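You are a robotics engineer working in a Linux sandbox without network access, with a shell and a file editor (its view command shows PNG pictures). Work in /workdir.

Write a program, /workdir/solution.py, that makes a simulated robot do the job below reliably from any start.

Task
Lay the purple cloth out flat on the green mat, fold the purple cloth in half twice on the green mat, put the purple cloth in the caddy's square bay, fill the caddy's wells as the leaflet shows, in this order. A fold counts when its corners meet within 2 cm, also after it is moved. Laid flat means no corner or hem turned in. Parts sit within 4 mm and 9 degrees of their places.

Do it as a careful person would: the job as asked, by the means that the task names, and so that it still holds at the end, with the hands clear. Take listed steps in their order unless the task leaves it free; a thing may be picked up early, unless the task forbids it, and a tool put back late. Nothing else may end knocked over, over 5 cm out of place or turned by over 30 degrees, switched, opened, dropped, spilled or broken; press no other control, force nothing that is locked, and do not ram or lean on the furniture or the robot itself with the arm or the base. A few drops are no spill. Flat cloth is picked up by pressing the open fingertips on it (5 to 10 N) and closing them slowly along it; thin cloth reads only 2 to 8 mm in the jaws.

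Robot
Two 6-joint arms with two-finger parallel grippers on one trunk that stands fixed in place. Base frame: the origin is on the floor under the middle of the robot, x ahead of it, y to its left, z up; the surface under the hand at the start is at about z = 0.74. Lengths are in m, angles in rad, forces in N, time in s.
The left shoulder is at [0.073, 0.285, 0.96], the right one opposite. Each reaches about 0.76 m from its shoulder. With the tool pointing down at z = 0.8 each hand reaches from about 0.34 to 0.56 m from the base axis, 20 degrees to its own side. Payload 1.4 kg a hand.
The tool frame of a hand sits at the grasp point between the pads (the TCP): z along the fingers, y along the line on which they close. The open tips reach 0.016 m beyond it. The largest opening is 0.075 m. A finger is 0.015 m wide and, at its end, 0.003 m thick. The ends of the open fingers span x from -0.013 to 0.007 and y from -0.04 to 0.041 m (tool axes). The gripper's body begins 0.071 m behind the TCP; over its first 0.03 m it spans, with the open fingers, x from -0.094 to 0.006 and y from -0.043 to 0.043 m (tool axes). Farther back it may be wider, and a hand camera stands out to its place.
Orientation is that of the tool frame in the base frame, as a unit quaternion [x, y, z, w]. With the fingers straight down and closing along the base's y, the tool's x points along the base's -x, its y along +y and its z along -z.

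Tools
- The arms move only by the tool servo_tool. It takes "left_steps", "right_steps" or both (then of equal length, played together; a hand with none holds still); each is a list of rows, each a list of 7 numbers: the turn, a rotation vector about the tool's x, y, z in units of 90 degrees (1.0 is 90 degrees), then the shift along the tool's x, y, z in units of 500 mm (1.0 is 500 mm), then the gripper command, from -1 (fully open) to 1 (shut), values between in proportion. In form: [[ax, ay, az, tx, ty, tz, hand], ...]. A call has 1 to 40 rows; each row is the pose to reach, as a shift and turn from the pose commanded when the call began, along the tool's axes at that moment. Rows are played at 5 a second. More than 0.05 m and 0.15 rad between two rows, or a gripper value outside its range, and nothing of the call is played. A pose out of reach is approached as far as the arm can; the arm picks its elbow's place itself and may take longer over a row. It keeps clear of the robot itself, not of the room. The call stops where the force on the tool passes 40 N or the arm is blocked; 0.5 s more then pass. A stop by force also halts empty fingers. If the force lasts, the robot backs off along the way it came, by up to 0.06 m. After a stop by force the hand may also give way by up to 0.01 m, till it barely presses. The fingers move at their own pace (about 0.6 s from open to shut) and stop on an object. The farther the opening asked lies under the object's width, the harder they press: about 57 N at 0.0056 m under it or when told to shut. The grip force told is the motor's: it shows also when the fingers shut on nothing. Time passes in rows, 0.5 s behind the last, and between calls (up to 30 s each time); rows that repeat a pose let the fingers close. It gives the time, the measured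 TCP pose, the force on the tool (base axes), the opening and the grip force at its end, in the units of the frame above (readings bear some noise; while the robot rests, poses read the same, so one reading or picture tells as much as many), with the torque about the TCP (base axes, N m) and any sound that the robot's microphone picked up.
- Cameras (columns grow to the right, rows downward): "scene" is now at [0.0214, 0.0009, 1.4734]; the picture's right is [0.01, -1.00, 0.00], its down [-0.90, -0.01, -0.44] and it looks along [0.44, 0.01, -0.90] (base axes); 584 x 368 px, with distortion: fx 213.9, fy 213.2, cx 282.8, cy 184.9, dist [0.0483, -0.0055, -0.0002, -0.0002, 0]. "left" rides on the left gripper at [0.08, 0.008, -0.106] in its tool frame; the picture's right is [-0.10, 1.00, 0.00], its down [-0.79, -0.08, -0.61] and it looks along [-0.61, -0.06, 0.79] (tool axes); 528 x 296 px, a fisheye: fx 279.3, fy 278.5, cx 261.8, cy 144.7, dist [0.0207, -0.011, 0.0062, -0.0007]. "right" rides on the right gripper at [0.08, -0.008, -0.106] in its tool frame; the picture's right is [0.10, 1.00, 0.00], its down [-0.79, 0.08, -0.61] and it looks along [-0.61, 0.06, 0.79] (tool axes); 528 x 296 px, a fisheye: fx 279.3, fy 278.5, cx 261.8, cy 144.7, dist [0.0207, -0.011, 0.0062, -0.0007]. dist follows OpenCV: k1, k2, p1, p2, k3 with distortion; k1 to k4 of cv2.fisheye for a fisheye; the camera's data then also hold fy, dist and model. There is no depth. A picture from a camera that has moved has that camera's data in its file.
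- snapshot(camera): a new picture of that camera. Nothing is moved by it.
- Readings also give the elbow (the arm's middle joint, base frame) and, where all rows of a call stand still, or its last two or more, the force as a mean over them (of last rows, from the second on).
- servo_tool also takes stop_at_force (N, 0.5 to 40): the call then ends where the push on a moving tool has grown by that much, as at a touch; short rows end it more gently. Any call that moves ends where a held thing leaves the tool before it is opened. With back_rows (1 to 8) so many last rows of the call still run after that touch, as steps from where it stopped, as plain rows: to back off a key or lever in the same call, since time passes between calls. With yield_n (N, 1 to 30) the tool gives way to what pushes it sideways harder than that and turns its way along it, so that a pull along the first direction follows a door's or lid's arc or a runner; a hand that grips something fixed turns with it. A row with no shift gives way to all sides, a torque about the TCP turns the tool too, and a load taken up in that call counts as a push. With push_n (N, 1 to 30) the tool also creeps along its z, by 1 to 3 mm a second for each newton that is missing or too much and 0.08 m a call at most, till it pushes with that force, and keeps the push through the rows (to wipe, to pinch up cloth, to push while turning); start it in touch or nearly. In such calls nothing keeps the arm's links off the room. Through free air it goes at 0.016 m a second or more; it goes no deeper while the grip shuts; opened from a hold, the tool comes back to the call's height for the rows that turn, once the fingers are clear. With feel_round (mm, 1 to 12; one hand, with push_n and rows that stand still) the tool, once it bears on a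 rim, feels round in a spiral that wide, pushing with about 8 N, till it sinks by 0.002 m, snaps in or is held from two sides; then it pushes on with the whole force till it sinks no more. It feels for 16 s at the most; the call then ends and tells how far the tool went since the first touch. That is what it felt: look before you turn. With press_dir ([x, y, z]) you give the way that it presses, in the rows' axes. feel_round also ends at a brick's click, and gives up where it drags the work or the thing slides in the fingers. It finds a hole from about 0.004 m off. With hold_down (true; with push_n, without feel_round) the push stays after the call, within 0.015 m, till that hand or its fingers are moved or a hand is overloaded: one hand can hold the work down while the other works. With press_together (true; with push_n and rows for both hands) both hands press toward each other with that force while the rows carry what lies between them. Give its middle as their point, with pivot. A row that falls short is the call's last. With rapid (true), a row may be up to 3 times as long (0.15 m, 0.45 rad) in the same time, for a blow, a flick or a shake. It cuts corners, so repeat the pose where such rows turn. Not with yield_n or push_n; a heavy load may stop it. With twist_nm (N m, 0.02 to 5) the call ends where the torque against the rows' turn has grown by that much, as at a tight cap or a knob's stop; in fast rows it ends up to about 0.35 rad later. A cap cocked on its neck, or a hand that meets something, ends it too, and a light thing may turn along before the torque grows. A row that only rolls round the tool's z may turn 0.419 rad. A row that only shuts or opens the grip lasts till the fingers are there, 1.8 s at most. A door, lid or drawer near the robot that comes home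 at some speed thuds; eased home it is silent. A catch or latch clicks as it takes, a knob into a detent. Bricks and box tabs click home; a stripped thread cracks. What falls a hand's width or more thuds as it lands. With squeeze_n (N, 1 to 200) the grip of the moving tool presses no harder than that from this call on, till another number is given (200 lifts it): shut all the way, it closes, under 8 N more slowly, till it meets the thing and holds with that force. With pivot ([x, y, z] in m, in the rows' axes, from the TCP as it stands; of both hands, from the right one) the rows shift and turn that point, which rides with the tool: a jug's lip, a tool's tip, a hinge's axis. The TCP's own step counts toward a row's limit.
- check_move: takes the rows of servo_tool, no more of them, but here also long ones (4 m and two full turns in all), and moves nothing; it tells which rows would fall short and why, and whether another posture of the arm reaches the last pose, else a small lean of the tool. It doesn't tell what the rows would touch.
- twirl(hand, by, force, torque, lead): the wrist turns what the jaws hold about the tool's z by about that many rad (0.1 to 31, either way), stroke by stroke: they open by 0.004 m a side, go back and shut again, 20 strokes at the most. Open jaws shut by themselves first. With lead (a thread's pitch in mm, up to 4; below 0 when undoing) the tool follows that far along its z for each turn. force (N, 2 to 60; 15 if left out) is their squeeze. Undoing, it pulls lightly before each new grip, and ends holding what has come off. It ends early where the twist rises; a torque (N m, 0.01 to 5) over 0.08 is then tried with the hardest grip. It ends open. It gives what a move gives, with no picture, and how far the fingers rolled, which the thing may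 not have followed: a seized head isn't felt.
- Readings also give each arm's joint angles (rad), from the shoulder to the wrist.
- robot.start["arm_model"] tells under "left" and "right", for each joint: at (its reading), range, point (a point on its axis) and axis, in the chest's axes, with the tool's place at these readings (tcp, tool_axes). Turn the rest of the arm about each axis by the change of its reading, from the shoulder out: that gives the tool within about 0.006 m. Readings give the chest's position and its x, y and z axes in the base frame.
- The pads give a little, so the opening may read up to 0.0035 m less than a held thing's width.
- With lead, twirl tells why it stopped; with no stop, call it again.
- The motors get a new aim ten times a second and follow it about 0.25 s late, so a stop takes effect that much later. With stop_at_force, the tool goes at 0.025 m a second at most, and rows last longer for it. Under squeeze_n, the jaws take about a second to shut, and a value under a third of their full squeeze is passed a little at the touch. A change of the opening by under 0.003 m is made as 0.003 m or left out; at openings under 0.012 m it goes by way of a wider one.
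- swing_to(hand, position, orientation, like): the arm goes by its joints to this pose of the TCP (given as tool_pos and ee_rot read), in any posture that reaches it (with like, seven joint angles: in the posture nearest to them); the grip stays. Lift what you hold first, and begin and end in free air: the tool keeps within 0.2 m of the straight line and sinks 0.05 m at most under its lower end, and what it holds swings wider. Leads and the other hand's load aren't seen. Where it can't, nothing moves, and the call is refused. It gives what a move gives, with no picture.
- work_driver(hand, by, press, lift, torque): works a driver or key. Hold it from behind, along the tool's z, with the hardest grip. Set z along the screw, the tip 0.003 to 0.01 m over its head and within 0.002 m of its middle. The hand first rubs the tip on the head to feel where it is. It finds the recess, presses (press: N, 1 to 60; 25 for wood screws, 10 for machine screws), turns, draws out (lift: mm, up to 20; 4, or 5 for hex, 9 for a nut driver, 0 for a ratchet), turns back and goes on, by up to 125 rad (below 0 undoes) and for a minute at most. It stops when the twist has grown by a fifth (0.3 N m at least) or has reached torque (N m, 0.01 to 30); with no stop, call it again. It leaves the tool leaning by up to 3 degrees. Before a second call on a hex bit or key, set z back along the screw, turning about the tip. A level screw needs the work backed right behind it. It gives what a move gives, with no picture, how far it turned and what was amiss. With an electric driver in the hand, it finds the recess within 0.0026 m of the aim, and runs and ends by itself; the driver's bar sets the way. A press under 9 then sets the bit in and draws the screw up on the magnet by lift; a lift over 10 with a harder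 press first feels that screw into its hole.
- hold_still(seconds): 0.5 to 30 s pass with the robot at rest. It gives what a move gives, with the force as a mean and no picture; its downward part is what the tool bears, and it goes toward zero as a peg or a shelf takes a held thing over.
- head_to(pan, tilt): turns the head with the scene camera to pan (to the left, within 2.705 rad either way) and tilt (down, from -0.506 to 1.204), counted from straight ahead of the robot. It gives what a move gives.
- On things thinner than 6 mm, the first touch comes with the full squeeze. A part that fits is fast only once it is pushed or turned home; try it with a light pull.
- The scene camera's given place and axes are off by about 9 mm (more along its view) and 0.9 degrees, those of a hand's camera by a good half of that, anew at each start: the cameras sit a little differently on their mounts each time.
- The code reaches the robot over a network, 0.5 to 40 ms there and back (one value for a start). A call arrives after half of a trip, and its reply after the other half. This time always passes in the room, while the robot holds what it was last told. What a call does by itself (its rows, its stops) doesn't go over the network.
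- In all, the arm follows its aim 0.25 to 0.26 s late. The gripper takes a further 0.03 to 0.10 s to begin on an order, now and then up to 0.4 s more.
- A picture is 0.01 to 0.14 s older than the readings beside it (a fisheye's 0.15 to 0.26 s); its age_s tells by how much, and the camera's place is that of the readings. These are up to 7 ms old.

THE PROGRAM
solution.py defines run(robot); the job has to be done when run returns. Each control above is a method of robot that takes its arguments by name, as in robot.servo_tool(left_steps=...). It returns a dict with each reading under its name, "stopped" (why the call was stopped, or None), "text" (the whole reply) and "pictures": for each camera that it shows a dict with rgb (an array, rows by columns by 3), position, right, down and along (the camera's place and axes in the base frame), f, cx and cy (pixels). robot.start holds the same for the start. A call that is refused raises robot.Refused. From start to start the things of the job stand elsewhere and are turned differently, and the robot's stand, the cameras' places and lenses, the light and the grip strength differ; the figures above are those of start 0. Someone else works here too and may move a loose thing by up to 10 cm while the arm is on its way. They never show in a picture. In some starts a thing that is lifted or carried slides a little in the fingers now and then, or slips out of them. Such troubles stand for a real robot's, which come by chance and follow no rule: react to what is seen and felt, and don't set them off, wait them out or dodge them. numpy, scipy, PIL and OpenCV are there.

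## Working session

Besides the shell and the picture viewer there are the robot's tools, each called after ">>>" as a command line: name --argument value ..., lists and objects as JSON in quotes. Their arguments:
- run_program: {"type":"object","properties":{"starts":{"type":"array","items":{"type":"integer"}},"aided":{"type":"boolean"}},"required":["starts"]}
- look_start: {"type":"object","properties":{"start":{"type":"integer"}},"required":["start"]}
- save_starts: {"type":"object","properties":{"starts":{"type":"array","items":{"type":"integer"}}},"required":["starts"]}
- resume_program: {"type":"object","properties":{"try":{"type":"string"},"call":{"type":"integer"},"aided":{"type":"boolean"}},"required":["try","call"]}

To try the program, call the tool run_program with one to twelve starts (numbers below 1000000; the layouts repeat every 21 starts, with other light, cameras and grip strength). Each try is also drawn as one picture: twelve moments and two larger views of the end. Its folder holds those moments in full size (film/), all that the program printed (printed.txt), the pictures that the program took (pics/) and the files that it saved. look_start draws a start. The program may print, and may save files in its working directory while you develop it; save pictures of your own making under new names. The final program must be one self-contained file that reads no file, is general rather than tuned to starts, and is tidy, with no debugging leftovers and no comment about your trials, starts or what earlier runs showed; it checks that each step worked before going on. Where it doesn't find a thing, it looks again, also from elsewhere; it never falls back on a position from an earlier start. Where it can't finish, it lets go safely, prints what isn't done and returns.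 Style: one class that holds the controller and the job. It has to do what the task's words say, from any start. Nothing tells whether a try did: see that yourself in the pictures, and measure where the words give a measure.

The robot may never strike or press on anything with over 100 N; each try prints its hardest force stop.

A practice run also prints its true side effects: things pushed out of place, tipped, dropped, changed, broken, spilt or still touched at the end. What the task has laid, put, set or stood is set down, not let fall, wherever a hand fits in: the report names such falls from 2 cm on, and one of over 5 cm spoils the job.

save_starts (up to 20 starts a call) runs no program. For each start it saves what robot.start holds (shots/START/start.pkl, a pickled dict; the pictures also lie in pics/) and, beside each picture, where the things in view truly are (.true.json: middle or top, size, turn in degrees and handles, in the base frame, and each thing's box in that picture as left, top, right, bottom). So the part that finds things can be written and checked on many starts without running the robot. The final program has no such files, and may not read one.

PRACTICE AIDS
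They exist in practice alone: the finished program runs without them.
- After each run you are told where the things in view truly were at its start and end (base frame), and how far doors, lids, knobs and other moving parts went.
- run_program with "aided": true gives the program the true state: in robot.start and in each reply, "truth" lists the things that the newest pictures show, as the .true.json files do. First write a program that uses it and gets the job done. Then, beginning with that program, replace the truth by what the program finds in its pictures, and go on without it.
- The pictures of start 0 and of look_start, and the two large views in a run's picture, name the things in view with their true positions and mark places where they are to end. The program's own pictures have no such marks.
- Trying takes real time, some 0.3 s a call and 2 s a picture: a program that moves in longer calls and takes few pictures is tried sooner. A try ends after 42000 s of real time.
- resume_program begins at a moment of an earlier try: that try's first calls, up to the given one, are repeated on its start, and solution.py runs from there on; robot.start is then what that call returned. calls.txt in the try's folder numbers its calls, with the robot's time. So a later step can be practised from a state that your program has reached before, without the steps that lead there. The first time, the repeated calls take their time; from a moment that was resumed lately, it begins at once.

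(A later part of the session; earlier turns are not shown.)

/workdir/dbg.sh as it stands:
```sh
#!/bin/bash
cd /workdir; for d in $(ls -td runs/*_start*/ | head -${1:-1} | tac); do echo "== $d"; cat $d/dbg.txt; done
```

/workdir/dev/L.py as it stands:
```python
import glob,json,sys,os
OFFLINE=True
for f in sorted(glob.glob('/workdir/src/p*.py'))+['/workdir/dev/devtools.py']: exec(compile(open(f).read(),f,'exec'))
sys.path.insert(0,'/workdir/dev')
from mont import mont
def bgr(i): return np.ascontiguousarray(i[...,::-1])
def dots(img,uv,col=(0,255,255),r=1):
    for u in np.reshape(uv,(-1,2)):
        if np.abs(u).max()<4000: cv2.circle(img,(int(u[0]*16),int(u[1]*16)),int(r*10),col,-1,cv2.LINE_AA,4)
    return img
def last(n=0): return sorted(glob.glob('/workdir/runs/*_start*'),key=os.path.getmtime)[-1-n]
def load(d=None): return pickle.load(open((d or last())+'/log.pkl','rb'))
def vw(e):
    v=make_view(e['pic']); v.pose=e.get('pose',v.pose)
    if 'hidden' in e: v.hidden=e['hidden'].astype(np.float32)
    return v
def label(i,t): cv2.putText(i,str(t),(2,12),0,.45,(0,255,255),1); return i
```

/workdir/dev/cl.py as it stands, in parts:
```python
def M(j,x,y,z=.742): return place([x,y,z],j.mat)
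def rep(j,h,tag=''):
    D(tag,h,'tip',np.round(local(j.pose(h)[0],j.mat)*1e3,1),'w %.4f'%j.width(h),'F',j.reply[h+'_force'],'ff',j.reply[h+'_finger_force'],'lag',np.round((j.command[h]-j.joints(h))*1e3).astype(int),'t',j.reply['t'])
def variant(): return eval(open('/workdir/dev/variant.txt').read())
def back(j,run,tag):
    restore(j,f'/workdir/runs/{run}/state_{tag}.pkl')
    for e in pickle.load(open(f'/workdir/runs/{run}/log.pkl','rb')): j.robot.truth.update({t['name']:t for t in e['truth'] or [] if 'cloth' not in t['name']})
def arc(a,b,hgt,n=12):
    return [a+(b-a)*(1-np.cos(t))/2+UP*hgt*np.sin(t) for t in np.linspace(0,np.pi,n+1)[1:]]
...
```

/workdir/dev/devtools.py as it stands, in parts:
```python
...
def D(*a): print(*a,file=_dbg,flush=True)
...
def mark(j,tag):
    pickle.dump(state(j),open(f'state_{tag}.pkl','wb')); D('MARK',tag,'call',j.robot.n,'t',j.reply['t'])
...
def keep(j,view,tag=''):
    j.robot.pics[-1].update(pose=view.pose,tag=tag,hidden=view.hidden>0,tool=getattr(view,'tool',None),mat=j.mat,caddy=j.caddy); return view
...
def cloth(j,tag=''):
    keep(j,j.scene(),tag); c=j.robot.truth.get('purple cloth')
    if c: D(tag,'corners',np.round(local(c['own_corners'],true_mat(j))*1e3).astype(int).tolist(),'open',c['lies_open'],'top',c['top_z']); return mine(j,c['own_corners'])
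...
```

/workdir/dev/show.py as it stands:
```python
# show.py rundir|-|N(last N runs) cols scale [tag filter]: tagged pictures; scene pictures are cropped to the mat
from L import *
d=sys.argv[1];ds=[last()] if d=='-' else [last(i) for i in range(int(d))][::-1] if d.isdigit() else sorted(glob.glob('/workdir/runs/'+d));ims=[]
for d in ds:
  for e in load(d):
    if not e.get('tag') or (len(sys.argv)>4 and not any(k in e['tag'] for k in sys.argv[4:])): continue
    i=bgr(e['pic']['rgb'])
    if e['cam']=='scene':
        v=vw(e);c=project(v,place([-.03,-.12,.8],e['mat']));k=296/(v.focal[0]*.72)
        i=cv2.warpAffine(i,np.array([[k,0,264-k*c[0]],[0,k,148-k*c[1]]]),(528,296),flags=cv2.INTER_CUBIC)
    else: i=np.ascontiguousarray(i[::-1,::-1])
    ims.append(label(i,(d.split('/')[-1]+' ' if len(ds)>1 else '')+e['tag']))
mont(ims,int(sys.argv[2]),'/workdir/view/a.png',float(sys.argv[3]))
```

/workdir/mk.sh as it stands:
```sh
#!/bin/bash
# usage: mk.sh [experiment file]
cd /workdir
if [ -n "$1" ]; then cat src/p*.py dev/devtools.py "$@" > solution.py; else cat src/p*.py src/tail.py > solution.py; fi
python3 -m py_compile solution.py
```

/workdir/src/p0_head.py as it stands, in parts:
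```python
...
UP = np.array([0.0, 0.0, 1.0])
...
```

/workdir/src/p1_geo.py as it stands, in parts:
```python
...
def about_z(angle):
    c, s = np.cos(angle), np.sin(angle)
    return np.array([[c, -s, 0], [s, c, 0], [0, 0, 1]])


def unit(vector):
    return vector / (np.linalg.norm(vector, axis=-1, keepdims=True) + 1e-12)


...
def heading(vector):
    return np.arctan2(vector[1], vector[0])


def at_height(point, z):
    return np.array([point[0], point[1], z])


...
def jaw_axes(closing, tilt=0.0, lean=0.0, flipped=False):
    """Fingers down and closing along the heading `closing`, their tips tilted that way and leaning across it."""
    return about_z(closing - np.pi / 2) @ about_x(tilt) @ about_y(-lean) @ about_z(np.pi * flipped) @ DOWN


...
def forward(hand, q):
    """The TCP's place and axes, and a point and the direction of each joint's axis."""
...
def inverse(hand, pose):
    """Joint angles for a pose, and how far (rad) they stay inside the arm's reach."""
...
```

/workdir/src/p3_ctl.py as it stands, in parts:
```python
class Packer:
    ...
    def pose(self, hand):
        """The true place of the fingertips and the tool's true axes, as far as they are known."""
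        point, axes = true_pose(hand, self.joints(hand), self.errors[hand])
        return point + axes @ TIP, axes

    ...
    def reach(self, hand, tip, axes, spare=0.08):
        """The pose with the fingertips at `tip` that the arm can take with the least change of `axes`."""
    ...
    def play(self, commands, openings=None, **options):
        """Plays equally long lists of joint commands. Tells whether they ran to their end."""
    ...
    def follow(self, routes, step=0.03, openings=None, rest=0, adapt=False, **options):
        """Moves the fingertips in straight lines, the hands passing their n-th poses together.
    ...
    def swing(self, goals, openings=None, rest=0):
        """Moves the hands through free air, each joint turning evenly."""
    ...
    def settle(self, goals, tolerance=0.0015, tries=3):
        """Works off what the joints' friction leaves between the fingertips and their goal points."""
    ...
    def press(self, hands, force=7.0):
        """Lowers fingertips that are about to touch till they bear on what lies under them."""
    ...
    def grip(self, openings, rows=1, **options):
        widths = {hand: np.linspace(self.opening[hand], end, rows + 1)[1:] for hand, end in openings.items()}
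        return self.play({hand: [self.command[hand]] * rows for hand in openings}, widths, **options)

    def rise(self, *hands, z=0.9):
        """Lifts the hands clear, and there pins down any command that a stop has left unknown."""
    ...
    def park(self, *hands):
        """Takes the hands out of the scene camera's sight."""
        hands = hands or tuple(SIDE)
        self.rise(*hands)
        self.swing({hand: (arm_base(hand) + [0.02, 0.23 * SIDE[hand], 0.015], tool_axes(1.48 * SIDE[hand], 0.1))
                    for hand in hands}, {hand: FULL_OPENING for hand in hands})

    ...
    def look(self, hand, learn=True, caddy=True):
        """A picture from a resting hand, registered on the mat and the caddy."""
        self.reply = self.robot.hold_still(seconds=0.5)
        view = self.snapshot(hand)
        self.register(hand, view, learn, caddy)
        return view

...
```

View /workdir/view/a.png

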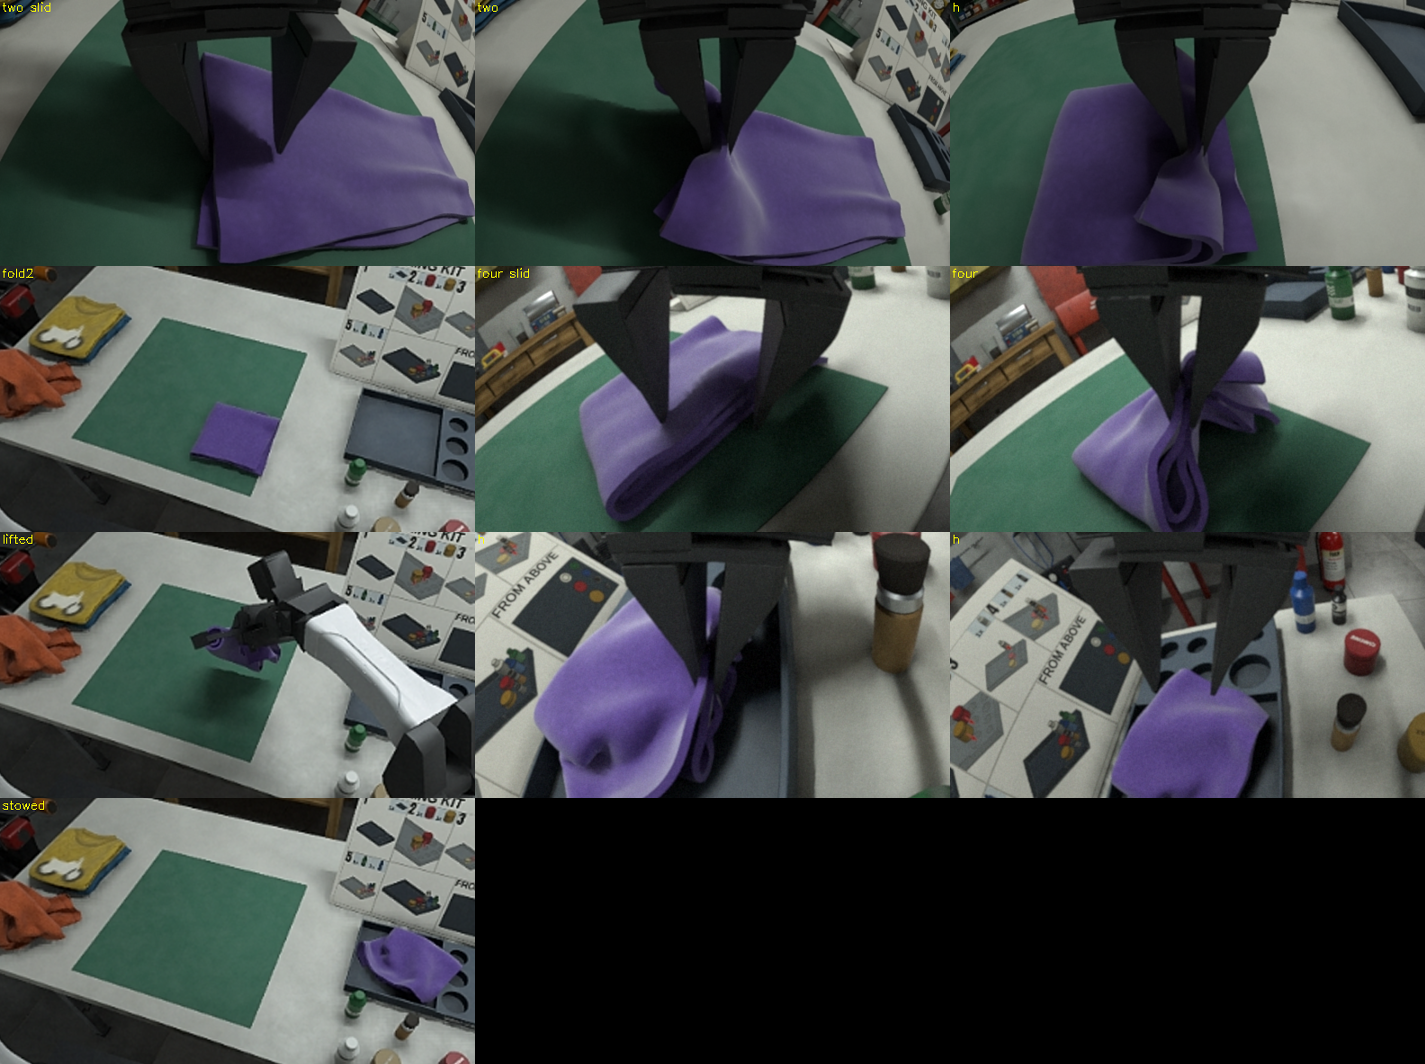

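```bash
cd /workdir; cat >> dev/cl.py <<'E'
def pin(j,h,edge,c,tilt,depth,force=7,flip=0,tag='',out=.008):
    d=about_z(c)[:,0]; R=jaw_axes(c,tilt,0,flip); w=(depth+out)/np.cos(tilt)
    for p in (at_height(edge+.04*d,.73),at_height(edge,.79)): R=j.reach(h,p,R,.12)[1]
    y=R[:,1]*np.sign(R[:,1]@d); tip=at_height(edge-out*d,.742)+y*w/2; D('tilt',np.arcsin(y[2]))
    j.swing({h:j.reach(h,tip+.07*UP,R)},{h:w}); j.follow({h:[(tip+.03*UP,R)]}); j.look(h); j.follow({h:[(tip+.018*UP,R)]},.01); j.settle({h:tip+.018*UP},.002)
    j.follow({h:[(tip,R)]},.01); j.press([h],force); rep(j,h,'down'); inner=j.pose(h)[0]+y*w/2
    keep(j,j.look(h,learn=False),tag+' down')
    p,A,_=forward(h,j.command[h]); K=np.linspace(0,1,6)[1:]
    j.play({h:[inverse(h,(p+k*(y*w/2*[1,1,-1]),A))[0] for k in K]},{h:w*(1-K)}); rep(j,h,'bitten')
    t=j.pose(h)[0]; D('depth',(t-edge)@d,(inner-edge)@d); j.follow({h:[(t+.04*UP+.01*d,R)]},.01); rep(j,h,'up'); keep(j,j.look(h),tag); cloth(j,'')
    return t,R
E
cat > dev/e15.py <<'E'
def experiment(j):
    back(j,'017_start10','fold1'); y=j.mat[2]; h='left'
    A,B,C,Dd=cloth(j,''); ey=unit(at_height(C-Dd,0)); ex=np.cross(ey,UP); d=-ey; o=.06*ex; c=heading(d)
    t,R=pin(j,h,C+o,c,.18,.036,flip=1,tag='two'); o=((t-C)@ex+.003)*ex
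    e=at_height(Dd+o-.046*d,.765); P=arc(t,e,.10)[1:]
    j.follow({h:[(p,jaw_axes(c,k,0,1)) for p,k in zip(P,np.linspace(.18,-.1,len(P)))]},.02,adapt=True); cloth(j,''); keep(j,j.look(h),'h'); rep(j,h)
    j.grip({h:.03},3); j.park(h); A,B,C,Dd=cloth(j,'fold2'); mark(j,'fold2')
    h='right'; d=unit(ex+ey); c=heading(d); s=(A+B+C+Dd)/4; s=s+d*min((P-s)@d for P in (A,B,C,Dd))
    p,R=pin(j,h,s,c,.3,.055,tag='four')
    R=jaw_axes(c,.1)
    j.follow({h:[(p+.05*d+.12*UP,R),(p+.1*d+.22*UP,R)]},.02,adapt=True); cloth(j,'lifted'); rep(j,h)
    c=y+np.pi/4; R=jaw_axes(c,.1); b=M(j,.03,-.479,0); d=about_z(c)[:,0]
    j.follow({h:[(M(j,0,-.3,.97),R),(b+.095*d+.96*UP,R)]},.02,adapt=True); cloth(j,'over'); mark(j,'over')
    j.follow({h:[(b+.095*d+.915*UP,R),(b-.04*d+.79*UP,jaw_axes(c,.3)),(b-.05*d+.762*UP,jaw_axes(c,.3))]},.015,adapt=True); cloth(j,''); keep(j,j.look(h),'h'); rep(j,h)
    j.grip({h:.04},3); j.rise(h); keep(j,j.look(h),'h'); j.park(h); cloth(j,'stowed')
E
./mk.sh dev/cl.py dev/e15.py
```

```text
(no output)
```

>>> resume_program --try "runs/017_start10" --call 126 --aided true

```text
start 10: the program ran to its end; ended at 243 s after 59 calls; force stops 0; side effects: none; picture: runs/020_start10/film.png
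truly, at the start (base frame, m): purple cloth middle [0.482, 0.069, 0.749], its own corners [[0.571, 0.008, 0.762], [0.306, 0.12, 0.766], [0.362, 0.109, 0.748], [0.652, 0.096, 0.743]], 43% lying open; green mat top [0.548, 0.356, 0.741], turned -93.0 degrees; caddy's square bay top [0.554, -0.123, 0.745], turned -93.0 degrees; wax tin middle [0.314, -0.125, 0.76], turned -27.0 degrees; chrome paste tin middle [0.35, -0.248, 0.76], turned -39.0 degrees; alloy polish bottle middle [0.312, -0.05, 0.782], turned 32.0 degrees; touch-up paint bottle middle [0.354, -0.328, 0.77], turned 153.0 degrees; visor spray bottle middle [0.404, -0.327, 0.785], turned -62.0 degrees; saddle soap bottle middle [0.417, -0.05, 0.78], turned 150.0 degrees; spoke brush middle [0.394, -0.154, 0.777], turned 117.0 degrees; caddy middle [0.551, -0.184, 0.755], turned -93.0 degrees; polishing kit leaflet middle [0.779, -0.16, 0.873], turned -96.0 degrees
truly, at the end (base frame, m): purple cloth middle [0.565, -0.112, 0.758], its own corners [[0.474, -0.17, 0.752], [0.485, -0.185, 0.756], [0.492, -0.16, 0.768], [0.49, -0.174, 0.749]], 27% lying open; green mat top [0.548, 0.356, 0.741], turned -93.0 degrees; caddy's square bay top [0.554, -0.123, 0.745], turned -93.0 degrees; wax tin middle [0.314, -0.125, 0.76], turned -27.0 degrees; chrome paste tin middle [0.35, -0.248, 0.76], turned -39.0 degrees; alloy polish bottle middle [0.312, -0.05, 0.782], turned 32.0 degrees; touch-up paint bottle middle [0.354, -0.328, 0.77], turned 153.0 degrees; visor spray bottle middle [0.404, -0.327, 0.785], turned -62.0 degrees; saddle soap bottle middle [0.417, -0.05, 0.78], turned 150.0 degrees; spoke brush middle [0.394, -0.154, 0.777], turned 117.0 degrees
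```

```bash
cd /workdir; ./dbg.sh; cd dev; python3 show.py - 3 0.9
```

```text
== runs/020_start10/
 corners [[-160, -201, 750], [-185, 91, 750], [-180, 100, 745], [-157, -198, 745]] open 0.53 top 0.762
tilt 0.17999999999999927
down left tip [-120.2   91.   744.5] w 0.0451 F [-0.1, -0.6, 7.3] ff 0.0 lag [ -1  49  14 -43  -3  -4] t 183.8
bitten left tip [-118.1   82.9  745.6] w 0.0062 F [1.3, 4.6, 13.7] ff 32.7 lag [ 19  50  40 -61 -26  15] t 186.3
depth 0.021932286412677075 0.03571994076680059
up left tip [-117.6   73.8  784.8] w 0.0044 F [-0.6, 0.6, -2.1] ff 53.8 lag [  6 -17 -12   9 -10   2] t 187.8
 corners [[-162, -190, 749], [-181, 95, 789], [-172, 93, 780], [-156, -196, 746]] open 0.48 top 0.807
 corners [[-162, -190, 749], [-152, -188, 783], [-125, -149, 804], [-156, -196, 746]] open 0.25 top 0.804
 left tip [ -98.8 -150.6  764. ] w 0.0044 F [-1.3, 0.6, 2.9] ff 53.8 lag [ 5 18  6 -2 25  3] t 194.7
fold2 corners [[-165, -189, 749], [-157, -202, 757], [-152, -172, 782], [-156, -196, 745]] open 0.27 top 0.782
MARK fold2 call 27 t 201.5
tilt 0.30000000000000215
down right tip [-147.4 -179.6  747.6] w 0.0656 F [0.2, -1.1, 7.2] ff 0.2 lag [  2  37  29 -51  11   5] t 215.9
bitten right tip [-122.2 -149.2  746.2] w 0.0084 F [-5.9, -8.0, 7.1] ff 41.7 lag [ 2 55  8  1 11  5] t 218.5
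depth 0.06288653599927806 0.05488629012034016
up right tip [-121.3 -155.1  784.2] w 0.0084 F [1.2, 2.6, -1.7] ff 41.2 lag [  3  13 -73  48   5  -1] t 220.1
 corners [[-139, -159, 790], [-131, -172, 801], [-131, -163, 800], [-132, -166, 789]] open 0.25 top 0.809
lifted corners [[-73, -78, 961], [-66, -93, 965], [-68, -86, 968], [-64, -83, 957]] open 0.14 top 0.973
 right tip [-58.8 -77.1 956.4] w 0.0081 F [-0.3, 0.0, -1.9] ff 40.0 lag [ -4 -27   2 -49  -8   5] t 224.1
over corners [[80, -411, 964], [85, -424, 975], [86, -416, 974], [88, -418, 963]] open 0.13 top 0.982
MARK over call 49 t 229.0
 corners [[-20, -509, 774], [-11, -522, 783], [-11, -513, 781], [-11, -516, 770]] open 0.25 top 0.792
 right tip [  -3.8 -514.   763.6] w 0.0079 F [-1.0, -0.4, 1.8] ff 39.8 lag [-3 23  3 10  0 -2] t 235.0
stowed corners [[-48, -529, 752], [-36, -543, 756], [-30, -518, 768], [-31, -532, 749]] open 0.27 top 0.78
MARK end call 59 t 243.1
```

View /workdir/view/a.png

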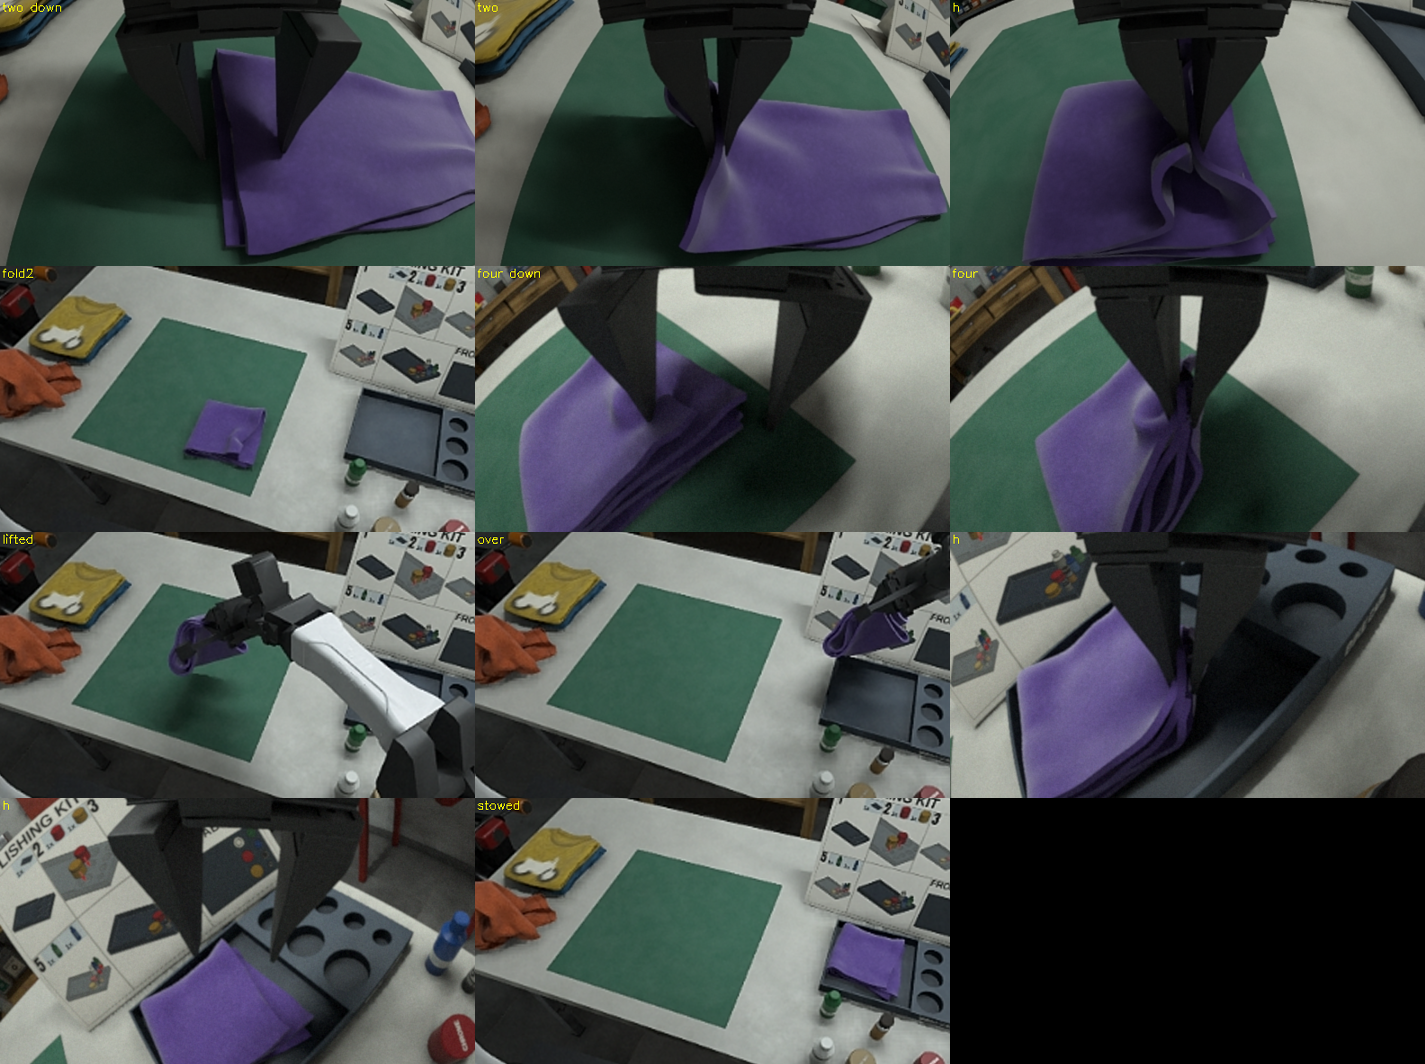

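```bash
cd /workdir; sed -i "s/    keep(j,j.look(h,learn=False),tag+' down')//" dev/cl.py; cat > dev/e16.py <<'E'
def experiment(j):
    back(j,'017_start10','fold1'); y=j.mat[2]; h='left'; v=variant(); D(v)
    A,B,C,Dd=cloth(j,''); ey=unit(at_height(C-Dd,0)); ex=np.cross(ey,UP); d=-ey; o=v['o']*ex; c=heading(d)
    t,R=pin(j,h,C+o,c+v['yaw'][0],.22,v['depth'],flip=1,tag=''); o=((t-C)@ex)*ex
    e=at_height(Dd+o-((t-C)@d+.008)*d,.765); P=arc(t,e,v['hgt'])[1:]; K=np.linspace(0,1,len(P))
    P=[(p,jaw_axes(c+np.interp(k,[0,.6,1],v['yaw']),.22-.5*k,0,1)) for p,k in zip(P,K)]
    for a,b in ((0,5),(5,8),(8,11)):
        j.follow({h:P[a:b]},.02,adapt=True); cloth(j,''); keep(j,j.look(h),'h')
    rep(j,h)
    j.grip({h:.03},3); j.rise(h,z=.84); keep(j,j.look(h),'h'); cloth(j,'')
E
./mk.sh dev/cl.py dev/e16.py; echo "dict(o=.03,depth=.036,hgt=.11,yaw=(0,0,0))" > dev/variant.txt
```

```text
(no output)
```

>>> resume_program --try "runs/017_start10" --call 126 --aided true

```text
start 10: the program ran to its end; ended at 201 s after 34 calls; force stops 0; side effects: none; picture: runs/021_start10/film.png
truly, at the start (base frame, m): purple cloth middle [0.482, 0.069, 0.749], its own corners [[0.571, 0.008, 0.762], [0.306, 0.12, 0.766], [0.362, 0.109, 0.748], [0.652, 0.096, 0.743]], 43% lying open; green mat top [0.548, 0.356, 0.741], turned -93.0 degrees; caddy's square bay top [0.554, -0.123, 0.745], turned -93.0 degrees; wax tin middle [0.314, -0.125, 0.76], turned -27.0 degrees; chrome paste tin middle [0.35, -0.248, 0.76], turned -39.0 degrees; alloy polish bottle middle [0.312, -0.05, 0.782], turned 32.0 degrees; touch-up paint bottle middle [0.354, -0.328, 0.77], turned 153.0 degrees; visor spray bottle middle [0.404, -0.327, 0.785], turned -62.0 degrees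; saddle soap bottle middle [0.417, -0.05, 0.78], turned 150.0 degrees; spoke brush middle [0.394, -0.154, 0.777], turned 117.0 degrees; caddy middle [0.551, -0.184, 0.755], turned -93.0 degrees; polishing kit leaflet middle [0.779, -0.16, 0.873], turned -96.0 degrees
truly, at the end (base frame, m): purple cloth middle [0.441, 0.245, 0.756], its own corners [[0.371, 0.17, 0.748], [0.384, 0.159, 0.759], [0.387, 0.179, 0.765], [0.381, 0.166, 0.746]], 27% lying open; green mat top [0.548, 0.356, 0.741], turned -93.0 degrees; caddy's square bay top [0.554, -0.123, 0.745], turned -93.0 degrees; wax tin middle [0.314, -0.125, 0.76], turned -27.0 degrees; chrome paste tin middle [0.35, -0.248, 0.76], turned -39.0 degrees; alloy polish bottle middle [0.312, -0.05, 0.782], turned 32.0 degrees; touch-up paint bottle middle [0.354, -0.328, 0.77], turned 153.0 degrees; visor spray bottle middle [0.404, -0.327, 0.785], turned -62.0 degrees; saddle soap bottle middle [0.417, -0.05, 0.78], turned 150.0 degrees; spoke brush middle [0.394, -0.154, 0.777], turned 117.0 degrees; caddy middle [0.551, -0.184, 0.755], turned -93.0 degrees
```

```bash
cd /workdir; echo "dict(o=.005,depth=.045,hgt=.12,yaw=(.5,-.6,-.5))" > dev/variant.txt
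```

```text
(no output)
```

>>> resume_program --try "runs/017_start10" --call 126 --aided true

```text
start 10: the program ran to its end; ended at 201 s after 34 calls; force stops 0; side effects: none; picture: runs/022_start10/film.png
truly, at the start (base frame, m): purple cloth middle [0.482, 0.069, 0.749], its own corners [[0.571, 0.008, 0.762], [0.306, 0.12, 0.766], [0.362, 0.109, 0.748], [0.652, 0.096, 0.743]], 43% lying open; green mat top [0.548, 0.356, 0.741], turned -93.0 degrees; caddy's square bay top [0.554, -0.123, 0.745], turned -93.0 degrees; wax tin middle [0.314, -0.125, 0.76], turned -27.0 degrees; chrome paste tin middle [0.35, -0.248, 0.76], turned -39.0 degrees; alloy polish bottle middle [0.312, -0.05, 0.782], turned 32.0 degrees; touch-up paint bottle middle [0.354, -0.328, 0.77], turned 153.0 degrees; visor spray bottle middle [0.404, -0.327, 0.785], turned -62.0 degrees; saddle soap bottle middle [0.417, -0.05, 0.78], turned 150.0 degrees; spoke brush middle [0.394, -0.154, 0.777], turned 117.0 degrees; caddy middle [0.551, -0.184, 0.755], turned -93.0 degrees; polishing kit leaflet middle [0.779, -0.16, 0.873], turned -96.0 degrees
truly, at the end (base frame, m): purple cloth middle [0.429, 0.246, 0.759], its own corners [[0.374, 0.166, 0.748], [0.366, 0.162, 0.763], [0.376, 0.179, 0.769], [0.381, 0.166, 0.744]], 27% lying open; green mat top [0.548, 0.356, 0.741], turned -93.0 degrees; caddy's square bay top [0.554, -0.123, 0.745], turned -93.0 degrees; wax tin middle [0.314, -0.125, 0.76], turned -27.0 degrees; chrome paste tin middle [0.35, -0.248, 0.76], turned -39.0 degrees; alloy polish bottle middle [0.312, -0.05, 0.782], turned 32.0 degrees; touch-up paint bottle middle [0.354, -0.328, 0.77], turned 153.0 degrees; visor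 spray bottle middle [0.404, -0.327, 0.785], turned -62.0 degrees; saddle soap bottle middle [0.417, -0.05, 0.78], turned 150.0 degrees; spoke brush middle [0.394, -0.154, 0.777], turned 117.0 degrees
```

```bash
cd /workdir; ./dbg.sh 2; cd dev; python3 show.py 2 4 0.7
```

```text
== runs/021_start10/
{'o': 0.03, 'depth': 0.036, 'hgt': 0.11, 'yaw': (0, 0, 0)}
 corners [[-160, -201, 750], [-185, 91, 750], [-180, 100, 745], [-157, -198, 745]] open 0.53 top 0.762
tilt 0.2199999999999992
down left tip [-149.8   87.4  745.7] w 0.0449 F [-0.3, 1.1, 7.0] ff 0.0 lag [  4  34  16 -33  -1  -2] t 184.2
bitten left tip [-146.3   82.8  745.6] w 0.0068 F [1.2, 4.1, 10.9] ff 27.3 lag [ 24  45  30 -30 -40  15] t 185.7
depth 0.019845549018941235 0.036972442727955204
up left tip [-144.5   73.2  784.1] w 0.0066 F [-1.8, -0.2, -1.1] ff 26.4 lag [  4 -18 -13  15 -10  -3] t 187.2
 corners [[-167, -195, 747], [-173, 81, 804], [-170, 80, 789], [-157, -198, 746]] open 0.49 top 0.804
 corners [[-167, -195, 747], [-169, -40, 885], [-165, -37, 870], [-157, -198, 746]] open 0.33 top 0.885
 corners [[-167, -195, 747], [-159, -131, 860], [-154, -126, 847], [-157, -198, 746]] open 0.27 top 0.86
 corners [[-167, -195, 748], [-152, -174, 788], [-148, -167, 773], [-157, -198, 746]] open 0.26 top 0.788
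 left tip [-124.1 -170.4  766.5] w 0.0048 F [-2.9, 1.5, 0.5] ff 16.3 lag [  3  14   2 -11  12   4] t 197.3
 corners [[-167, -195, 748], [-154, -205, 759], [-152, -185, 765], [-157, -198, 746]] open 0.27 top 0.788
MARK end call 34 t 200.8
== runs/022_start10/
{'o': 0.005, 'depth': 0.045, 'hgt': 0.12, 'yaw': (0.5, -0.6, -0.5)}
 corners [[-160, -201, 750], [-185, 91, 750], [-180, 100, 745], [-157, -198, 745]] open 0.53 top 0.762
tilt 0.22000000000000025
down left tip [-166.6   84.1  746.7] w 0.0539 F [-2.0, -0.4, 7.4] ff 0.1 lag [  4  36  13 -34   5   3] t 183.3
bitten left tip [-154.9   71.9  745. ] w 0.0044 F [-5.2, 1.6, 10.2] ff 54.2 lag [ 27  46  18 -44  -5  17] t 184.9
depth 0.03503337273714343 0.044986432399714595
up left tip [-149.1   65.   783.3] w 0.0042 F [0.1, 0.4, -1.8] ff 54.3 lag [  8 -20 -12  14  -6   8] t 186.5
 corners [[-164, -198, 749], [-159, 64, 791], [-151, 70, 790], [-157, -198, 745]] open 0.5 top 0.802
 corners [[-164, -198, 749], [-157, -41, 882], [-146, -42, 881], [-157, -198, 745]] open 0.33 top 0.892
 corners [[-164, -198, 749], [-150, -122, 853], [-140, -126, 853], [-157, -198, 745]] open 0.26 top 0.864
 corners [[-164, -198, 749], [-147, -158, 772], [-138, -162, 771], [-157, -198, 745]] open 0.26 top 0.799
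 left tip [-139.3 -160.2  763.4] w 0.0040 F [-0.4, -0.3, 1.9] ff 54.1 lag [ 4 14 10 -8 21  9] t 196.8
 corners [[-164, -198, 748], [-172, -203, 763], [-163, -185, 769], [-157, -198, 744]] open 0.27 top 0.795
MARK end call 34 t 200.8
```

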